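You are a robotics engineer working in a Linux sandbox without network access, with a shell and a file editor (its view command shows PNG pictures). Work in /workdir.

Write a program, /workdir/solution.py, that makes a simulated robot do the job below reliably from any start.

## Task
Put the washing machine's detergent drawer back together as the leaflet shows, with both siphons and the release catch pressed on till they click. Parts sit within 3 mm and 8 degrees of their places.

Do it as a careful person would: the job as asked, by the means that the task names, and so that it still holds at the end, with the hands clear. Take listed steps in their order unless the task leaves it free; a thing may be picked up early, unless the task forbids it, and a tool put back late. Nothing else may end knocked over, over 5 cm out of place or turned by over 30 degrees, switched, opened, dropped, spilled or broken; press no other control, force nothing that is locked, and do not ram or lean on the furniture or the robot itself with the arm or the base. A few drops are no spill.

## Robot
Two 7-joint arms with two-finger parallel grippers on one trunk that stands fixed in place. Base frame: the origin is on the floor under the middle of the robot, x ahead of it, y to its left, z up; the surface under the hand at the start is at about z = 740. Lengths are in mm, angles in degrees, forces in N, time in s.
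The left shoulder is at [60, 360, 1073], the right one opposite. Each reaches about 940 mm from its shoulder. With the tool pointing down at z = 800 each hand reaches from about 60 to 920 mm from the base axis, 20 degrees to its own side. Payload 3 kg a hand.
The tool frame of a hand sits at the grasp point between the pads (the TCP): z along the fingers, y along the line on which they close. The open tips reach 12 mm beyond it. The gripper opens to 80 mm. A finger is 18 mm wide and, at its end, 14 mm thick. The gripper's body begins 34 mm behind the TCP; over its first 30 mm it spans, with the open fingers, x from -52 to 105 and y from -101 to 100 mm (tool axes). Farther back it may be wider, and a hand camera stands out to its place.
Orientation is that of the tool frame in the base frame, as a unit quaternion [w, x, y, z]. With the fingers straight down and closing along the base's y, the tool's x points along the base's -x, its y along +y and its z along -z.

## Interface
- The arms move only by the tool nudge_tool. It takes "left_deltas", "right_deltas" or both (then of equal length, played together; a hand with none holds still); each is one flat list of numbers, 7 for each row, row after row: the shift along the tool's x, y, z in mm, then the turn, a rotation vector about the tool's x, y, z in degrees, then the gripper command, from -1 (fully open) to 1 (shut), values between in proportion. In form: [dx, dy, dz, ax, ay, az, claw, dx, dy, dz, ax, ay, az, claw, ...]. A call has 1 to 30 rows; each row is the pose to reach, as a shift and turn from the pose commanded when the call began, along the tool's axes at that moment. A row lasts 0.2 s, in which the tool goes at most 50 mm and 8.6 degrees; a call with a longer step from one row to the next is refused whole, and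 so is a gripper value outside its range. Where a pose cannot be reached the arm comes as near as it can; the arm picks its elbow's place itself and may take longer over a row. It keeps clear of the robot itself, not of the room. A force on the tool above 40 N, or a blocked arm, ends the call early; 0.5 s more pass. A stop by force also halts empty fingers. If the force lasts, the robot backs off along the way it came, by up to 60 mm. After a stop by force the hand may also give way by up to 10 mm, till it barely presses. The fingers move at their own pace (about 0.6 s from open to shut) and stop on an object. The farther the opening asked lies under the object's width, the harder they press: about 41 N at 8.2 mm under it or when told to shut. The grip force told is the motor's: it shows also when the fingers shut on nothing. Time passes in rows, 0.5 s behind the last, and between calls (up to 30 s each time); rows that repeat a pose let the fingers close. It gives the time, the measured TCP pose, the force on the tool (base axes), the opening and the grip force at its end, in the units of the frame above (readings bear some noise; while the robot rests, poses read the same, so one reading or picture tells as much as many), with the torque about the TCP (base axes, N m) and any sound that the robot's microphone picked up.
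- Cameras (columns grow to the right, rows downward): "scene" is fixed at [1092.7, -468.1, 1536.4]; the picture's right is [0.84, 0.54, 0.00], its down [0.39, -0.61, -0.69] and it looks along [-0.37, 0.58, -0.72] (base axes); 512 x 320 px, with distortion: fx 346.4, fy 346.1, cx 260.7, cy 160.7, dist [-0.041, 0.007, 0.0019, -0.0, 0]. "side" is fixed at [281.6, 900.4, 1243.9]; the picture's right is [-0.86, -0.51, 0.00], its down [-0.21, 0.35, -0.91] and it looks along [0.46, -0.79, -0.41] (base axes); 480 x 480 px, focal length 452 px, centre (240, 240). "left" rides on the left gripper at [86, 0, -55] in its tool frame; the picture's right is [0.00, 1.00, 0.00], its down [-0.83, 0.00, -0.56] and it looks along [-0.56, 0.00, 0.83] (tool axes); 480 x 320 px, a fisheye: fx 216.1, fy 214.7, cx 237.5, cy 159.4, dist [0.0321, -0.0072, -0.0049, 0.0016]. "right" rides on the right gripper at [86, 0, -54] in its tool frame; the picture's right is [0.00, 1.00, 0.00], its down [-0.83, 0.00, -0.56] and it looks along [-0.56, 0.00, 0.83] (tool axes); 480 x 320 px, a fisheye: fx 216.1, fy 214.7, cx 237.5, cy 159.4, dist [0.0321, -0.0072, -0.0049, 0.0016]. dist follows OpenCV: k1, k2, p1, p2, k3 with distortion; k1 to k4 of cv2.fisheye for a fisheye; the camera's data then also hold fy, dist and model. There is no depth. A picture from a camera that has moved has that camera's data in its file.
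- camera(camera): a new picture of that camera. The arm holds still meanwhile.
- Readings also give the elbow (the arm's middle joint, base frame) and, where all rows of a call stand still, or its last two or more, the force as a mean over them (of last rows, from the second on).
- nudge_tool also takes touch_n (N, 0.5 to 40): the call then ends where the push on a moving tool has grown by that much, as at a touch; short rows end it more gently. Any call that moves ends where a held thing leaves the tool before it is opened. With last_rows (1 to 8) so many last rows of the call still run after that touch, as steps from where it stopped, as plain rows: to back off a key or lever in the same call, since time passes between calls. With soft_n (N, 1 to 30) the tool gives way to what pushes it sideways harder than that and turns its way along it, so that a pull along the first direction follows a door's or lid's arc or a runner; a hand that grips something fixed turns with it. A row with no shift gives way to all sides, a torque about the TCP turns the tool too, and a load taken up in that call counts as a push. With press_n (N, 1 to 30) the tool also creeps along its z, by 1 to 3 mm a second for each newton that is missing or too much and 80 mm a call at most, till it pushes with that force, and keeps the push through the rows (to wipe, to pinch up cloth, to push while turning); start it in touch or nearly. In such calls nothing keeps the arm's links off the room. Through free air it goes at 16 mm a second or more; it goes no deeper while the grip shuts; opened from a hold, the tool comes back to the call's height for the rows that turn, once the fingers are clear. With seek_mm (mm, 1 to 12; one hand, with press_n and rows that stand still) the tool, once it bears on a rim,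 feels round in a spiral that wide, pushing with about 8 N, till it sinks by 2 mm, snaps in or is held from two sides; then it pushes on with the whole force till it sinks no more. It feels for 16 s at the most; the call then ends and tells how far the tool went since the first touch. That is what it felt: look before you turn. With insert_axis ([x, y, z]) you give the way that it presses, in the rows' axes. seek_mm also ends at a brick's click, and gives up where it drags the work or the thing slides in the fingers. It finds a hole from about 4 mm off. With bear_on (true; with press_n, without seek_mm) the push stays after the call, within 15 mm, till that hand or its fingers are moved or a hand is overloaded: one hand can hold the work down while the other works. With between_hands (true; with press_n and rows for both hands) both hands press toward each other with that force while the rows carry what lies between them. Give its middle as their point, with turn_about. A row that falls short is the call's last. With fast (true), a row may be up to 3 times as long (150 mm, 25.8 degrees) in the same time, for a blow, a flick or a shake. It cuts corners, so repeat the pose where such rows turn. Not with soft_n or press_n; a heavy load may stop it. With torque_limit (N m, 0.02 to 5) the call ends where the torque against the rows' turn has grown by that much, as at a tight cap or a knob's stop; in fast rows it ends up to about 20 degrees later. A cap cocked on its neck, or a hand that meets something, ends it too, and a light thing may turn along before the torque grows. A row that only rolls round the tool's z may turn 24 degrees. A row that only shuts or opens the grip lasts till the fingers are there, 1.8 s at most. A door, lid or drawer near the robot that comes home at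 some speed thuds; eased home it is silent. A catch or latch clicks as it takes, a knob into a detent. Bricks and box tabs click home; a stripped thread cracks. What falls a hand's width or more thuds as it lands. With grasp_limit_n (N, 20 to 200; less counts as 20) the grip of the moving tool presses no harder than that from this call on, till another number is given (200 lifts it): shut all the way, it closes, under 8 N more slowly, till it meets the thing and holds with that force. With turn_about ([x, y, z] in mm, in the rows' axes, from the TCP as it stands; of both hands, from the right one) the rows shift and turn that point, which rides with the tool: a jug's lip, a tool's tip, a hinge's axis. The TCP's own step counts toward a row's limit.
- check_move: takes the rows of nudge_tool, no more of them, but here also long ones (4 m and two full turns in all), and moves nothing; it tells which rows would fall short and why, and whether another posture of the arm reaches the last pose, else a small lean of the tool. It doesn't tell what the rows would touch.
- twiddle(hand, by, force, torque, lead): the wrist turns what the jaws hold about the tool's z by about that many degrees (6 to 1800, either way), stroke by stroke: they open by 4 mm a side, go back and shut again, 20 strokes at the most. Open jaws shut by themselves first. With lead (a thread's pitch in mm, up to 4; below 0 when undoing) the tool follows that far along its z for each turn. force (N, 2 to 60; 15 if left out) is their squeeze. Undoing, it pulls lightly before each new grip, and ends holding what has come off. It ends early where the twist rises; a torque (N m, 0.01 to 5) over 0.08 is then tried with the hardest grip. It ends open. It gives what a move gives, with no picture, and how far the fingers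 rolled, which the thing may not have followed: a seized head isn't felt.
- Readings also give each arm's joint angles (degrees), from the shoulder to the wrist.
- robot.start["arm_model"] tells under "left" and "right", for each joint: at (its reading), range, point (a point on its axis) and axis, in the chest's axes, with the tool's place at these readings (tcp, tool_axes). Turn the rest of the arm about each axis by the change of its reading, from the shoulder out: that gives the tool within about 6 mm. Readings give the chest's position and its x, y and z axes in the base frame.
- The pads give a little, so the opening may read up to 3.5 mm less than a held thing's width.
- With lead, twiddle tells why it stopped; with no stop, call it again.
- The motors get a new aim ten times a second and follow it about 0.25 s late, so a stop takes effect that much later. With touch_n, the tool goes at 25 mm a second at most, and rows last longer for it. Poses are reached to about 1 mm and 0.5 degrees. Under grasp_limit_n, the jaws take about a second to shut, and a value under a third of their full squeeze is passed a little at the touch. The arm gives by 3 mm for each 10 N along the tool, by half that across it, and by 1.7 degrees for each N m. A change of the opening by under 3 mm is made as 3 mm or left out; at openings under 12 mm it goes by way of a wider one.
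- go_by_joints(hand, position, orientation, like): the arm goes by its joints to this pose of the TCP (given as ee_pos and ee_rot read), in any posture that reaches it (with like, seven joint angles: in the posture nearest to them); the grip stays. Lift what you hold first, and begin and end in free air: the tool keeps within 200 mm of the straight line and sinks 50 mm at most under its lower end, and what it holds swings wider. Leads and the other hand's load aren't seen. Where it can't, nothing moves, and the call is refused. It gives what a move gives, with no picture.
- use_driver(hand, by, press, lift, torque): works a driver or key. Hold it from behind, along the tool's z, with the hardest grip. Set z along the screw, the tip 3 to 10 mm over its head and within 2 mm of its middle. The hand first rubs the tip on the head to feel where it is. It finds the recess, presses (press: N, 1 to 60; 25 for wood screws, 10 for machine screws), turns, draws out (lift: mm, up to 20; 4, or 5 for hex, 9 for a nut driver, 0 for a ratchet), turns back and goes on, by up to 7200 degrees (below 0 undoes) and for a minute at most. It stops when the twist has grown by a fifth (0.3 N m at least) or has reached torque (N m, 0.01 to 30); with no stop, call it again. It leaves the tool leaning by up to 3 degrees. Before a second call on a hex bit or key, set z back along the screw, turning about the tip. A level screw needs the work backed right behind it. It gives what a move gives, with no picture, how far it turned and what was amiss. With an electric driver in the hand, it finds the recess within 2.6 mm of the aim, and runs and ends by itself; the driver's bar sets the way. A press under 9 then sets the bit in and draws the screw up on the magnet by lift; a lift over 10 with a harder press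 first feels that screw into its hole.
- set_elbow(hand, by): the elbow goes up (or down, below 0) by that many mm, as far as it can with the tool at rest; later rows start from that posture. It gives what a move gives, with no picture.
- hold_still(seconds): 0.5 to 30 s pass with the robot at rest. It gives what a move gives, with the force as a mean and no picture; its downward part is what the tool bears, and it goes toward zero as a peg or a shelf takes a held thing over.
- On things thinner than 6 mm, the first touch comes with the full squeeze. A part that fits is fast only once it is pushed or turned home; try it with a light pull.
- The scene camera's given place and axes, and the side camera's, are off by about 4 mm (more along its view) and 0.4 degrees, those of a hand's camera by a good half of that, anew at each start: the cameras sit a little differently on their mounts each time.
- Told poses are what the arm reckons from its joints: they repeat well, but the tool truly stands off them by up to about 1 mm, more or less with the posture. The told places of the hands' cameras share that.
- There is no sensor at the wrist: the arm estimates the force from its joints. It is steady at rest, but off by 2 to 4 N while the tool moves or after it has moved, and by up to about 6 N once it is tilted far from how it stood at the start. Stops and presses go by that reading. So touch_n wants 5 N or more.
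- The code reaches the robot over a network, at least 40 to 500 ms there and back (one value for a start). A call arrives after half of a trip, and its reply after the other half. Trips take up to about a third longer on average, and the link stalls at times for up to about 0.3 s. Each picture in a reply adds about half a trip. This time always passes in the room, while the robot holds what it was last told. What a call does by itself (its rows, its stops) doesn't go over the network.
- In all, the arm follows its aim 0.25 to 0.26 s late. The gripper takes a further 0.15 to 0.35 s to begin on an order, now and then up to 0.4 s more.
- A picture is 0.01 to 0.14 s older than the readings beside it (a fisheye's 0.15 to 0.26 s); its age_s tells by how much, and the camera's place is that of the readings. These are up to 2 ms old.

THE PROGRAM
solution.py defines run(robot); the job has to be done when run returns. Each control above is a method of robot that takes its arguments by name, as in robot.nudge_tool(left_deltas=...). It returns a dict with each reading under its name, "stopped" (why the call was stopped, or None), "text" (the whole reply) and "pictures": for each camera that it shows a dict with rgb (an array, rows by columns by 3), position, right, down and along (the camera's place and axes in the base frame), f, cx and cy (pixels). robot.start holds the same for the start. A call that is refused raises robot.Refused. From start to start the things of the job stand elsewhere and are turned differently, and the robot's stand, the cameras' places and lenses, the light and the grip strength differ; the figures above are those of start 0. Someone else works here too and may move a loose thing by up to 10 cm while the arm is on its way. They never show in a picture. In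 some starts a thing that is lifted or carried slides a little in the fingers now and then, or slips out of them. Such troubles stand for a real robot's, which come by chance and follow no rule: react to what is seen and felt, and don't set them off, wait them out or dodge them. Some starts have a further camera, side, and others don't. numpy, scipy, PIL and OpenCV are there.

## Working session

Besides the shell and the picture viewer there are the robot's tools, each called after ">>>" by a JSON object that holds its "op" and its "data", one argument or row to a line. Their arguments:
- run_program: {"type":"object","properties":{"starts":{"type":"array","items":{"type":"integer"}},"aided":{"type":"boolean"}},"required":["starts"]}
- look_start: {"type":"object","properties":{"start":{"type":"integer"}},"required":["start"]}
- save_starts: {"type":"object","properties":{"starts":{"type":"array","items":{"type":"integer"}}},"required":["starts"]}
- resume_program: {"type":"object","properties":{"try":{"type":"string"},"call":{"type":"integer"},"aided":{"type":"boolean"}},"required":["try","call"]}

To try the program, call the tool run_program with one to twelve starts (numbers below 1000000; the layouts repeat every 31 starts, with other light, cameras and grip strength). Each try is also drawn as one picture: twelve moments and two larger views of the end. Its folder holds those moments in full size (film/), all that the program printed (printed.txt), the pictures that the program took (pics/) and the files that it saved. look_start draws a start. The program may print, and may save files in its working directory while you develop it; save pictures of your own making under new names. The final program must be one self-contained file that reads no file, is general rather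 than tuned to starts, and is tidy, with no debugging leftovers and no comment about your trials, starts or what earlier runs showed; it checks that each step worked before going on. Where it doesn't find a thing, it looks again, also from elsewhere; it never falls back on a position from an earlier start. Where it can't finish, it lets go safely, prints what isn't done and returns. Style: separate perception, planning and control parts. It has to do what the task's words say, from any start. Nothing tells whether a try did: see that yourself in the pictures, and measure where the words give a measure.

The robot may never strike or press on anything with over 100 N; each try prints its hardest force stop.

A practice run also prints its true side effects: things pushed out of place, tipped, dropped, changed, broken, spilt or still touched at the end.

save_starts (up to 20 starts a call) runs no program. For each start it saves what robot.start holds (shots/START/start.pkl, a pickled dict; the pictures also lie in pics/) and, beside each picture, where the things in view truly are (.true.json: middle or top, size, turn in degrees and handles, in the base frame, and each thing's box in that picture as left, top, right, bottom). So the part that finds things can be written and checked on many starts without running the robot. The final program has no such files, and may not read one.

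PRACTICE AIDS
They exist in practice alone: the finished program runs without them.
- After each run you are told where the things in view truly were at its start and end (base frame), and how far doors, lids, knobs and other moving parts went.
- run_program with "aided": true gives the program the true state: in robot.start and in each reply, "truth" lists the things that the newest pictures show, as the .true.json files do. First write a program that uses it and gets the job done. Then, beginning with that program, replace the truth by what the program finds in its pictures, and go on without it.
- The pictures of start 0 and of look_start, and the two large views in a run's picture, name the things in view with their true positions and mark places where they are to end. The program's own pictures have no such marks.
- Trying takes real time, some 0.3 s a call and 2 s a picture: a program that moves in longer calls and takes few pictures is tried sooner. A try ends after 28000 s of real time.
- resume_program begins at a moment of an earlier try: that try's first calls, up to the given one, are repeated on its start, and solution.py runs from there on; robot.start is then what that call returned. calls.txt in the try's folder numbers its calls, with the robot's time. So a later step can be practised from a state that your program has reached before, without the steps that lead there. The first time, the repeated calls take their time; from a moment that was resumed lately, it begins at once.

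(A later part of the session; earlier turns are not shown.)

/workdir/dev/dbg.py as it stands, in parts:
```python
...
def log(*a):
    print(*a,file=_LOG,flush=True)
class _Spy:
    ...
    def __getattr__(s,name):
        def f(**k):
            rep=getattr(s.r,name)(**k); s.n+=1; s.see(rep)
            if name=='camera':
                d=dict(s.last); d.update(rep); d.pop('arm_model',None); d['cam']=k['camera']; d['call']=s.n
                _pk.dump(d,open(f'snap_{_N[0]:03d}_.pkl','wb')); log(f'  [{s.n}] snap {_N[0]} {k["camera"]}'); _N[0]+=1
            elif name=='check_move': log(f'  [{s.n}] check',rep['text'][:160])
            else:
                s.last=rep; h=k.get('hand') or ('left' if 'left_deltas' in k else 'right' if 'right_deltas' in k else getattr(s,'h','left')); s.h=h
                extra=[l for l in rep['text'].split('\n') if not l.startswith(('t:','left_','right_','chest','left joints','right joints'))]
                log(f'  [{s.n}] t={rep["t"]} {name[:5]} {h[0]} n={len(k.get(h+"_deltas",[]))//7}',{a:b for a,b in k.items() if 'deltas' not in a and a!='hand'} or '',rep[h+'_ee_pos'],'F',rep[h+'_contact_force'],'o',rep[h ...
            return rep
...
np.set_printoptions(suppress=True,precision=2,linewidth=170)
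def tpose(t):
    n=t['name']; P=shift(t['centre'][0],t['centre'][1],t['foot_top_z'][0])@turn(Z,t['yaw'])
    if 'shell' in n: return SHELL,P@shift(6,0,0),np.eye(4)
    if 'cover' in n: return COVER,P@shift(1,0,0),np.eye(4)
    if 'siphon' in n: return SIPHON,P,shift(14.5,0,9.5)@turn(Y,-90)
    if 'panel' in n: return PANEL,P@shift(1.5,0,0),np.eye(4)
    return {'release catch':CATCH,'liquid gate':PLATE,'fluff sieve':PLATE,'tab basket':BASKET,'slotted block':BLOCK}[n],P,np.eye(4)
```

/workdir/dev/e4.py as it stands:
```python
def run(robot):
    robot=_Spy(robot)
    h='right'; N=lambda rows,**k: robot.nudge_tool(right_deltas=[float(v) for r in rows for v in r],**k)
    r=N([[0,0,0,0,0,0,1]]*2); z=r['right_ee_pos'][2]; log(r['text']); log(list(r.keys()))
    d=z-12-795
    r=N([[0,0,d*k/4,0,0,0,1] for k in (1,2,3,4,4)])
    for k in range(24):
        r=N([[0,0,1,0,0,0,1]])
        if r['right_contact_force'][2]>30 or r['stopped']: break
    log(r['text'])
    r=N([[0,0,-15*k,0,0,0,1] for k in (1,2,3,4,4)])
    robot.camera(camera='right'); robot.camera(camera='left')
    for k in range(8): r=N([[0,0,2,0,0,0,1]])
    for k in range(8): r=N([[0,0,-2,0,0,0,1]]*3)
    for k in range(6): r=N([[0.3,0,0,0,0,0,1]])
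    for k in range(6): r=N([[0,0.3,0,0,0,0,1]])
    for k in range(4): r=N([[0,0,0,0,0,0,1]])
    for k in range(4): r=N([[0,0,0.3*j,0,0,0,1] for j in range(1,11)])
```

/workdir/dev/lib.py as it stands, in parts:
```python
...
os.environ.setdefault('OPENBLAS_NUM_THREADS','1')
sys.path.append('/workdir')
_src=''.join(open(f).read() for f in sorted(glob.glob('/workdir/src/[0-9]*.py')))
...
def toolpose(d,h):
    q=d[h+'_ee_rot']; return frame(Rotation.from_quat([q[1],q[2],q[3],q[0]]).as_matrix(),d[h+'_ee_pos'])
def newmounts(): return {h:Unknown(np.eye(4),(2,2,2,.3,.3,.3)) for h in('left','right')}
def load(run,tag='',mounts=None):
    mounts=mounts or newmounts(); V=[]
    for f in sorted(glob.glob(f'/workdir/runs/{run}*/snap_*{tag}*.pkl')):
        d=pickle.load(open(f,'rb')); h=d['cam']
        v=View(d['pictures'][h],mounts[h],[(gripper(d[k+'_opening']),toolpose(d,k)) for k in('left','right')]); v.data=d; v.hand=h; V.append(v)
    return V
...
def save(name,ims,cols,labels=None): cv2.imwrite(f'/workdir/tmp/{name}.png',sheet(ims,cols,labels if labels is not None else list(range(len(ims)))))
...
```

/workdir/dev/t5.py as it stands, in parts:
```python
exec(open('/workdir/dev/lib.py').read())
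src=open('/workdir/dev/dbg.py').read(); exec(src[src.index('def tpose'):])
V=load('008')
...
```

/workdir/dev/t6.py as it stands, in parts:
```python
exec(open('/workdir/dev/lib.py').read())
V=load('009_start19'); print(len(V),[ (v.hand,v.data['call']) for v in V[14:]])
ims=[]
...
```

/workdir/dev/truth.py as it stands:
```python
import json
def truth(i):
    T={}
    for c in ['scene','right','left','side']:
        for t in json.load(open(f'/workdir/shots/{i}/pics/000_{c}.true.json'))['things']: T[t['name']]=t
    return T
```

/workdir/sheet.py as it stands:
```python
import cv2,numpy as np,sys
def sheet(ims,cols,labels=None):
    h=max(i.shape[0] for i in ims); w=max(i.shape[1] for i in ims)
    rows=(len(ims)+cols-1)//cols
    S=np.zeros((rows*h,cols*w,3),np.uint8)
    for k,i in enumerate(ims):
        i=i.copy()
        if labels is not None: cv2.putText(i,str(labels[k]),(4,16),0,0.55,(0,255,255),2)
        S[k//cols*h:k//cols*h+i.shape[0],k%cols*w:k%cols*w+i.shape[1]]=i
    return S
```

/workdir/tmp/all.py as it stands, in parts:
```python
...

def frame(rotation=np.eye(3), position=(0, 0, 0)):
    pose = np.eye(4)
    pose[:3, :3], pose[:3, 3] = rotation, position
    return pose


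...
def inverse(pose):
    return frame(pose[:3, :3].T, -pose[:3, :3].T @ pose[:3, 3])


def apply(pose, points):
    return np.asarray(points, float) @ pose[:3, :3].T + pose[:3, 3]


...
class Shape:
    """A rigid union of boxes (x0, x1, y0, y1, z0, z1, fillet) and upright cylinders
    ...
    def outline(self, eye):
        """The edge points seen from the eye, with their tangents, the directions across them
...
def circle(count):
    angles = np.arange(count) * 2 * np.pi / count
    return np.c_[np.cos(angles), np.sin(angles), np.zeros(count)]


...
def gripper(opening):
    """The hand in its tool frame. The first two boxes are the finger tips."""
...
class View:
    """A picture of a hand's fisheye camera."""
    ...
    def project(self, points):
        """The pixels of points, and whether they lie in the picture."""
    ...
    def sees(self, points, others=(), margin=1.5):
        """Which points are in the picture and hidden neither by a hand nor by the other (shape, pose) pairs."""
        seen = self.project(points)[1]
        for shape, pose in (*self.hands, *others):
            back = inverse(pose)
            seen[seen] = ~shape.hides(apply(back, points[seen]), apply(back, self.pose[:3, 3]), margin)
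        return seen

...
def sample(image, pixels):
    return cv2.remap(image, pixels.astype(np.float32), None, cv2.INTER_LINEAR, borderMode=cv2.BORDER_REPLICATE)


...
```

```bash
cd /workdir && cat >> dev/lib.py <<'E'
_d=open('/workdir/dev/dbg.py').read(); exec(_d[_d.index('def tpose'):])
from truth import truth
def startviews(i):
    d=pickle.load(open(f'/workdir/shots/{i}/start.pkl','rb')); m=newmounts(); V=[]
    for h in ('left','right'):
        v=View(d['pictures'][h],m[h],[(gripper(d[k+'_opening']),toolpose(d,k)) for k in('left','right')]); v.data=d; v.hand=h; V.append(v)
    return V
E
sed -i "s#sys.path.append('/workdir')#sys.path+=['/workdir','/workdir/dev']#" dev/lib.py
cat > dev/t7.py <<'E'
exec(open('/workdir/dev/lib.py').read())
data={}
ims=[]
for i in range(31):
    T=truth(i); P={n:tpose(t) for n,t in T.items() if 'leaflet' not in n}; P={n:(s,b@t) for n,(s,b,t) in P.items()}
    for v in startviews(i):
        ims.append(v.rgb[::2,::2,::-1])
        g=np.stack(np.meshgrid(np.arange(480,930,10.),np.arange(-600,600,10.),[740.]),-1).reshape(-1,3)
        s=v.sees(g,list(P.values()),8); px=v.project(g[s])[0].round().astype(int)
        rgb=cv2.GaussianBlur(v.rgb,(0,0),0.8).astype(float)
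        tab=rgb[px[:,1],px[:,0]]; med=np.median(tab,0)
        data.setdefault('table',[]).append((i,med,tab[::10]))
        for n,(sh,pose) in P.items():
            m=np.zeros(v.rgb.shape[:2],np.uint8)
            if v.sees(apply(pose,sh.corners),[x for k,x in P.items() if k!=n and (n=='slotted block' or k!='slotted block')]).mean()<0.7: continue
            for h in sh.hulls: cv2.fillConvexPoly(m,cv2.convexHull(v.project(apply(pose,h))[0].round().astype(np.int32)),1)
            m=cv2.erode(m,np.ones((5,5),np.uint8))
            if m.sum()>5: x=rgb[m>0]; data.setdefault(n,[]).append((i,med,x[np.random.randint(len(x),size=100)]))
pickle.dump(data,open('/workdir/tmp/col.pkl','wb'))
save('a',ims,6,labels=[k//2 for k in range(62)])
print(np.array([m for _,m,_ in data['table']]).round().astype(int).tolist())
W=500; out=[]
for n,rows in data.items():
    im=np.zeros((W,W,3),np.uint8)+40
    for k in np.arange(-1.5,1.6,.5): 
        c=int(W/2+k*W/3.2); im[c]=70; im[:,c]=70
    for i,med,x in rows:
        l=np.log((x+8)/(med+8)); a=l[:,0]-l[:,1]; b=l[:,2]-l[:,1]
        for u,w,c in zip(a,b,x): cv2.circle(im,(int(W/2+u*W/3.2),int(W/2-w*W/3.2)),1,tuple(map(int,c[::-1])),-1)
    out.append(cv2.resize(im,(380,380),interpolation=cv2.INTER_AREA))
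save('b',out,4,labels=list(data))
E
python dev/t7.py
```

```text
[[101, 85, 63], [113, 92, 67], [104, 82, 60], [101, 78, 55], [102, 76, 52], [126, 101, 73], [117, 96, 74], [109, 89, 69], [104, 69, 45], [98, 75, 54], [111, 88, 67], [128, 99, 75], [117, 90, 63], [134, 100, 71], [101, 77, 53], [86, 68, 48], [124, 98, 68], [116, 93, 66], [87, 63, 42], [97, 70, 47], [104, 77, 53], [94, 65, 43], [123, 94, 65], [113, 92, 67], [107, 81, 52], [90, 71, 47], [82, 59, 41], [78, 59, 43], [93, 66, 42], [118, 86, 57], [102, 68, 41], [107, 86, 59], [78, 58, 40], [65, 51, 37], [121, 99, 72], [151, 130, 100], [109, 80, 51], [115, 83, 51], [98, 79, 57], [109, 87, 64], [122, 93, 69], [136, 107, 80], [104, 80, 57], [110, 86, 59], [100, 76, 51], [98, 74, 52], [98, 76, 53], [84, 63, 43], [131, 103, 75], [125, 98, 73], [99, 78, 59], [85, 67, 53], [100, 77, 51], [100, 74, 51], [99, 79, 57], [113, 87, 61], [98, 84, 64], [91, 78, 59], [93, 64, 40], [81, 56, 34], [132, 109, 81], [118, 94, 69]]
```

View /workdir/tmp/a.png

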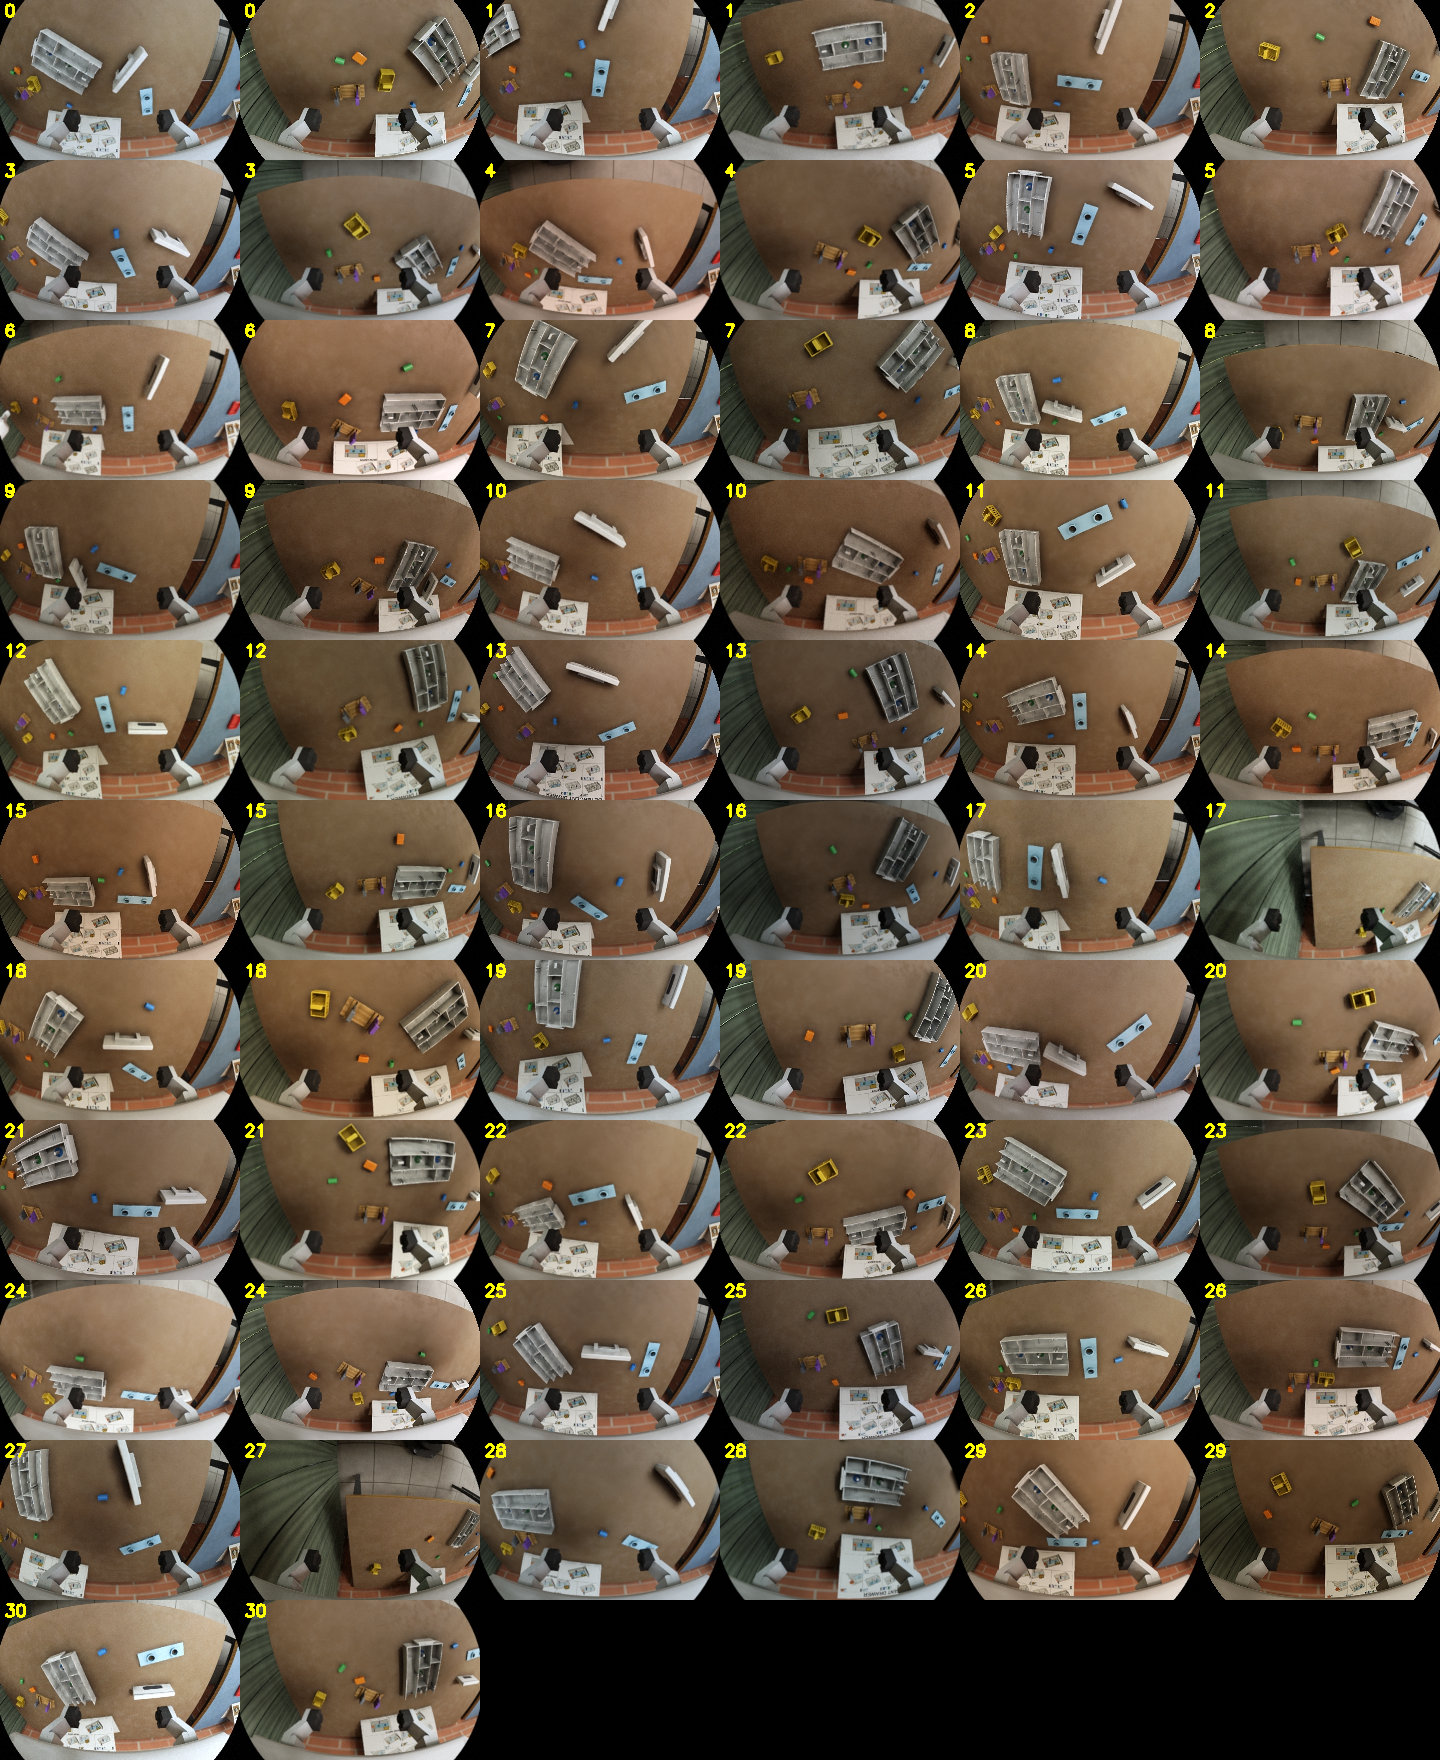

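View /workdir/tmp/b.png

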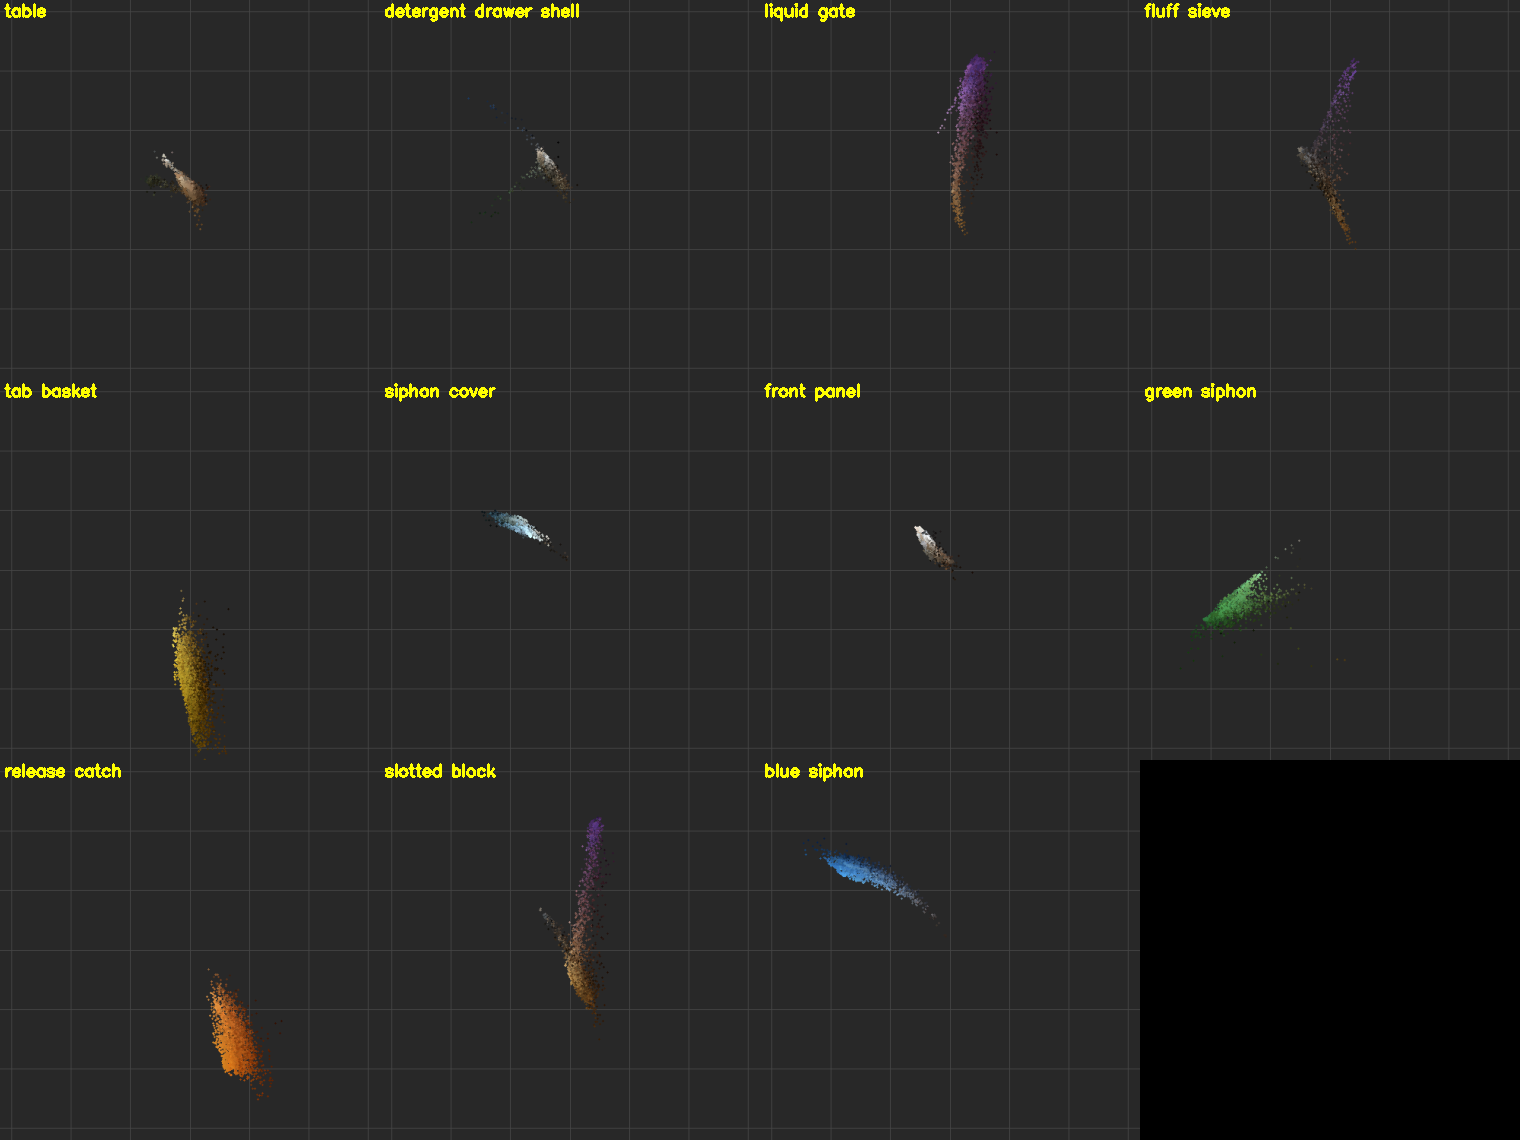

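```bash
cd /workdir && cat > dev/t8.py <<'E'
exec(open('/workdir/dev/lib.py').read())
def rect(v,z=740,res=4):
    xs=np.arange(1300,100,-res); ys=np.arange(1100,-1100,-res)
    g=np.stack([*np.meshgrid(xs,ys,indexing='ij'),np.full((len(xs),len(ys)),z)],-1).astype(float)
    px,ok=v.project(g); im=sample(v.rgb[...,::-1].copy(),px)*ok[...,None].astype(np.uint8)
    return im
def grid(im,res=4):
    im=im.copy()
    for x in range(200,1300,200): im[(1300-x)//res,::3]=255; cv2.putText(im,str(x),(0,(1300-x)//res),0,.35,(0,255,255))
    for y in range(-1000,1001,200): im[::3,(1100-y)//res]=255; cv2.putText(im,str(y),((1100-y)//res,295),0,.35,(0,255,255))
    return im
ims=[];lab=[]
for i in (17,27,8,4,1,29,10,13):
    a,b=[rect(v) for v in startviews(i)]; a[:,275:]=b[:,275:]; ims.append(grid(a)); lab.append(i)
for i in (17,27): ims.append(grid(rect(startviews(i)[1],0))); lab.append('floor')
V=load('009_start19'); a=rect(V[0]); a[:,275:]=rect(V[4])[:,275:]; ims.append(grid(a)); lab.append('s19')
a=rect(V[1]); a[:,275:]=rect(V[6])[:,275:]; ims.append(grid(a)); lab.append('s19')
save('a',ims,3,lab)
for i in range(31):
    T=truth(i); d=pickle.load(open(f'/workdir/shots/{i}/start.pkl','rb'))
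    print(i,[(t['centre'],t['yaw']) for n,t in T.items() if 'leaflet' in n],d['left_ee_pos'],d['right_ee_pos'],np.round(d['pictures']['scene']['position']))
E
python dev/t8.py
```

```text
0 [] [576.5, 304.1, 1031.9] [622.4, -180.9, 993.6] [1093. -468. 1536.]
1 [] [633.0, 231.5, 1052.5] [522.2, -251.0, 1084.2] [1032. -640. 1617.]
2 [] [591.7, 358.7, 1039.3] [621.6, -194.3, 1050.7] [1250.   67. 1703.]
3 [] [575.7, 267.7, 1001.8] [503.9, -262.3, 994.9] [ 280. -679. 1891.]
4 [] [447.2, 358.4, 1021.3] [532.8, -111.1, 1005.9] [ 345. 1205. 1521.]
5 [] [608.3, 214.9, 1068.9] [612.6, -242.0, 1040.6] [ 955.  795. 1368.]
6 [] [494.5, 201.6, 1082.8] [563.6, -203.0, 987.3] [ 482.  559. 1598.]
7 [([1037.0, -154.0, 873.0], -81.0)] [616.7, 222.9, 1044.5] [655.2, -225.1, 1027.4] [1373.  251. 1584.]
8 [] [553.2, 207.1, 1061.7] [479.9, -263.5, 1025.1] [1344.  311. 1571.]
9 [] [567.7, 334.0, 1060.6] [495.9, -220.2, 1037.2] [1342.  171. 1546.]
10 [] [520.0, 214.3, 1037.2] [533.3, -198.5, 1035.0] [ 486.  740. 1544.]
11 [] [652.8, 161.0, 1041.5] [508.8, -290.5, 1046.4] [ 160.  981. 1554.]
12 [] [554.2, 418.5, 1078.0] [614.6, -116.6, 1072.4] [1007. -524. 1358.]
13 [] [600.1, 333.7, 1080.4] [553.0, -194.8, 1069.0] [1052.  563. 1690.]
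14 [] [569.7, 262.5, 1089.2] [477.6, -252.7, 1018.5] [ 878. -614. 1615.]
15 [] [533.4, 227.9, 1079.3] [605.4, -294.0, 1057.5] [ 989.  563. 1591.]
16 [] [524.9, 313.5, 990.3] [508.1, -154.1, 1081.5] [ 902.  844. 1419.]
17 [] [603.0, 267.0, 1006.9] [345.6, -668.0, 1026.5] [1593. -933. 1666.]
18 [] [575.7, 274.0, 1024.6] [637.4, -253.1, 990.7] [1146. -594. 1555.]
19 [] [631.4, 201.6, 1071.3] [617.6, -305.9, 1002.0] [ 185.  696. 1427.]
20 [] [556.2, 194.3, 988.2] [561.3, -372.1, 1008.0] [1016. -531. 1622.]
21 [([1044.0, 78.0, 873.0], -103.0)] [648.9, 205.9, 996.5] [631.1, -265.3, 1037.0] [1246.  333. 1600.]
22 [] [517.7, 257.3, 1041.3] [515.1, -195.1, 992.2] [ 391. 1027. 1646.]
23 [] [556.2, 174.0, 1034.3] [472.2, -209.5, 1009.8] [ 281.  927. 1830.]
24 [] [490.7, 214.9, 1006.8] [485.4, -203.9, 1049.5] [ 275. 1105. 1684.]
25 [] [588.3, 189.7, 1050.9] [581.4, -240.1, 1087.9] [1201. -376. 1605.]
26 [] [498.7, 213.2, 1026.2] [513.5, -139.9, 1055.8] [ 205. 1155. 1608.]
27 [] [602.7, 289.5, 1002.1] [362.5, -651.1, 1039.5] [ 176. -653. 1731.]
28 [] [579.9, 193.2, 988.0] [641.7, -224.6, 1084.7] [ 599.  792. 1516.]
29 [] [589.2, 323.6, 1028.2] [592.8, -147.5, 1065.8] [1037. -529. 1542.]
30 [] [497.9, 220.0, 1041.7] [561.9, -233.6, 1045.0] [1052.  427. 1670.]
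```

View /workdir/tmp/a.png

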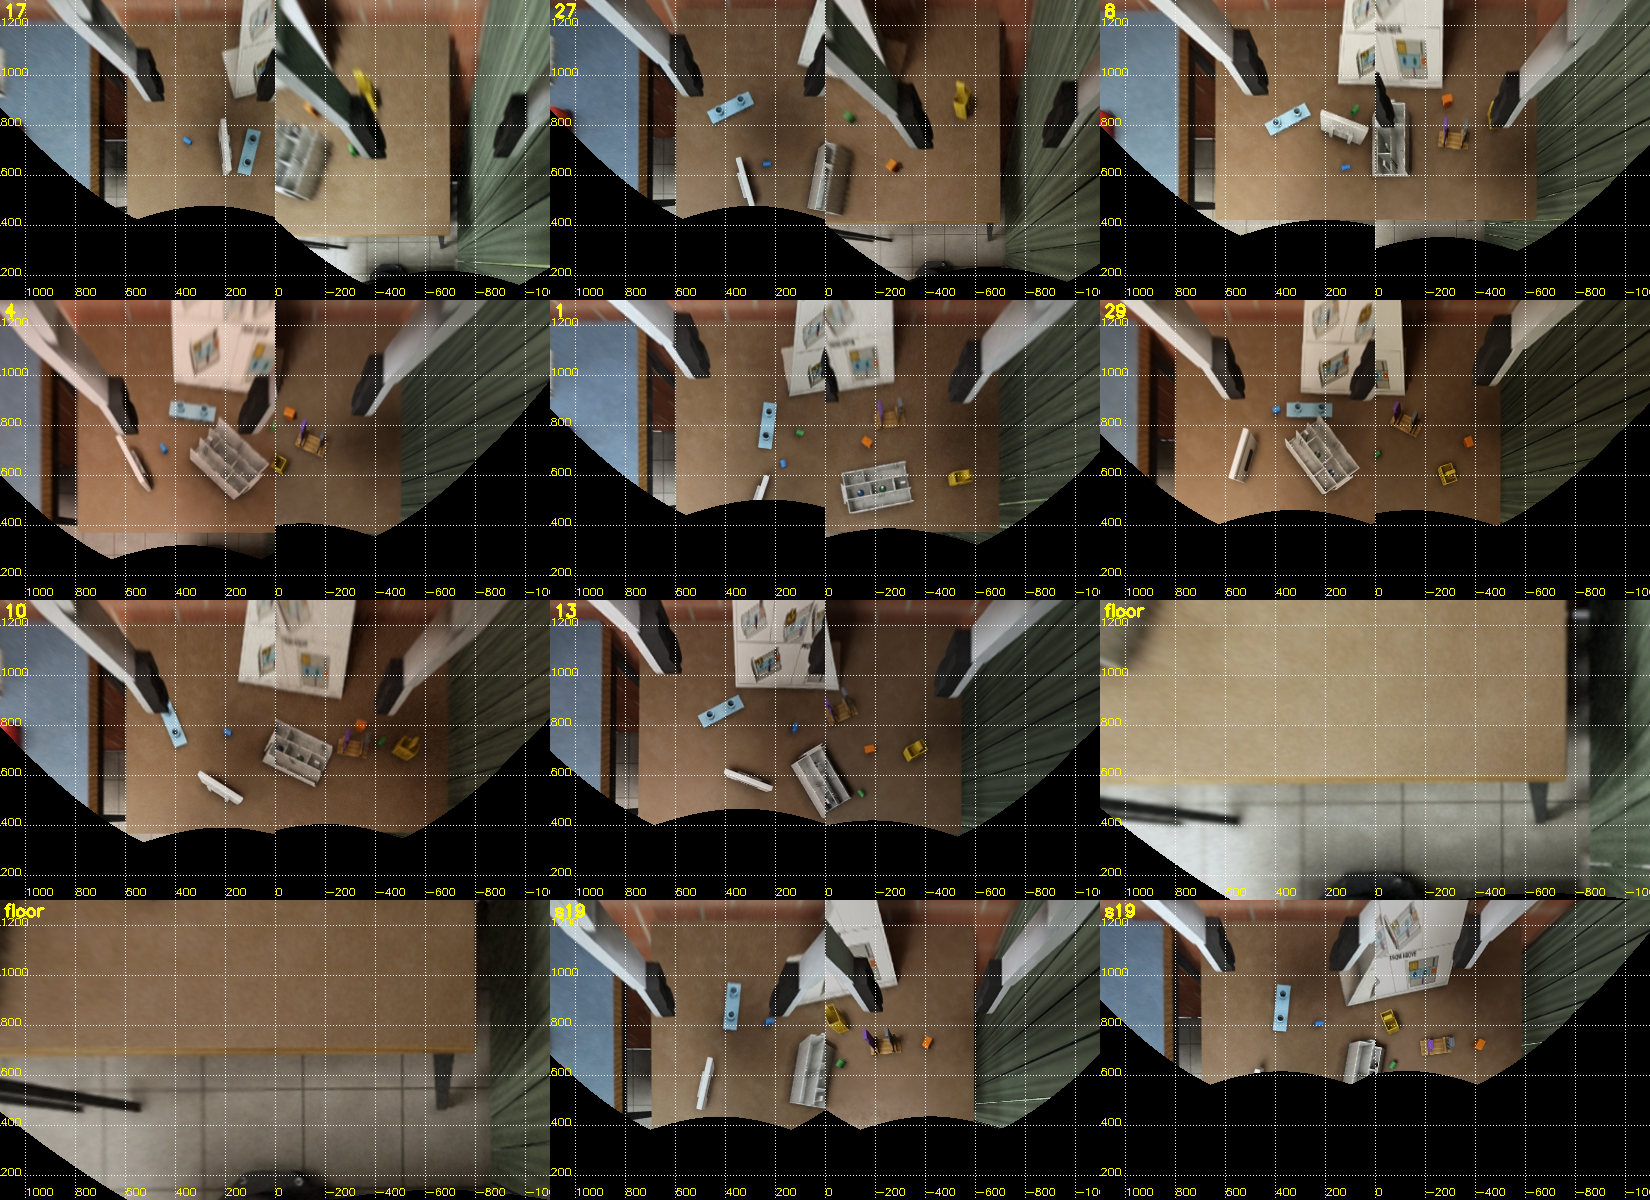

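```bash
cd /workdir && cat > dev/t9.py <<'E'
exec(open('/workdir/dev/lib.py').read())
ims=[]
def show(v,h):
    T=toolpose(v.data,h); g=gripper(v.data[h+'_opening']); g=Shape(g.boxes,spacing=3)
    # plane y=0 of the tool
    xs=np.arange(-90,130,.32); zs=np.arange(-130,30,.32)
    P=np.stack([*np.meshgrid(xs,[0.],zs,indexing='ij')],-1)[:,0].transpose(1,0,2)
    im=cv2.remap(v.rgb[...,::-1].copy(),v.project(apply(T,P))[0].astype(np.float32),None,cv2.INTER_CUBIC)
    eye=apply(inverse(T),v.pose[:3,3]); print(eye)
    p=g.outline(eye)[0]; q=eye+(p-eye)*(eye[1]/(eye[1]-p[:,1]))[:,None]
    for x,_,z in q: cv2.circle(im,(int((x+90)/.32),int((z+130)/.32)),1,(0,0,255),-1)
    for x in range(-80,130,20): cv2.putText(im,str(x),(int((x+90)/.32),495),0,.35,(0,255,255))
    for z in range(-120,30,20): cv2.putText(im,str(z),(0,int((z+130)/.32)),0,.35,(0,255,255))
    return im
V=load('008')
for k,h in ((24,'right'),(34,'right'),(14,'left'),(4,'left')): ims.append(show(V[k],h))
V=load('009_start19')
for k in (22,30): ims.append(show(V[k],'right'))
save('a',ims,2)
E
python dev/t9.py
```

```text
[  0.53 191.63  88.08]
[  1.3  191.34  86.95]
[   1.   -189.12   89.48]
[  -1.14 -189.42   89.87]
[ -70.27 -241.44  -79.79]
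[ 85.51  -0.53 -53.82]
```

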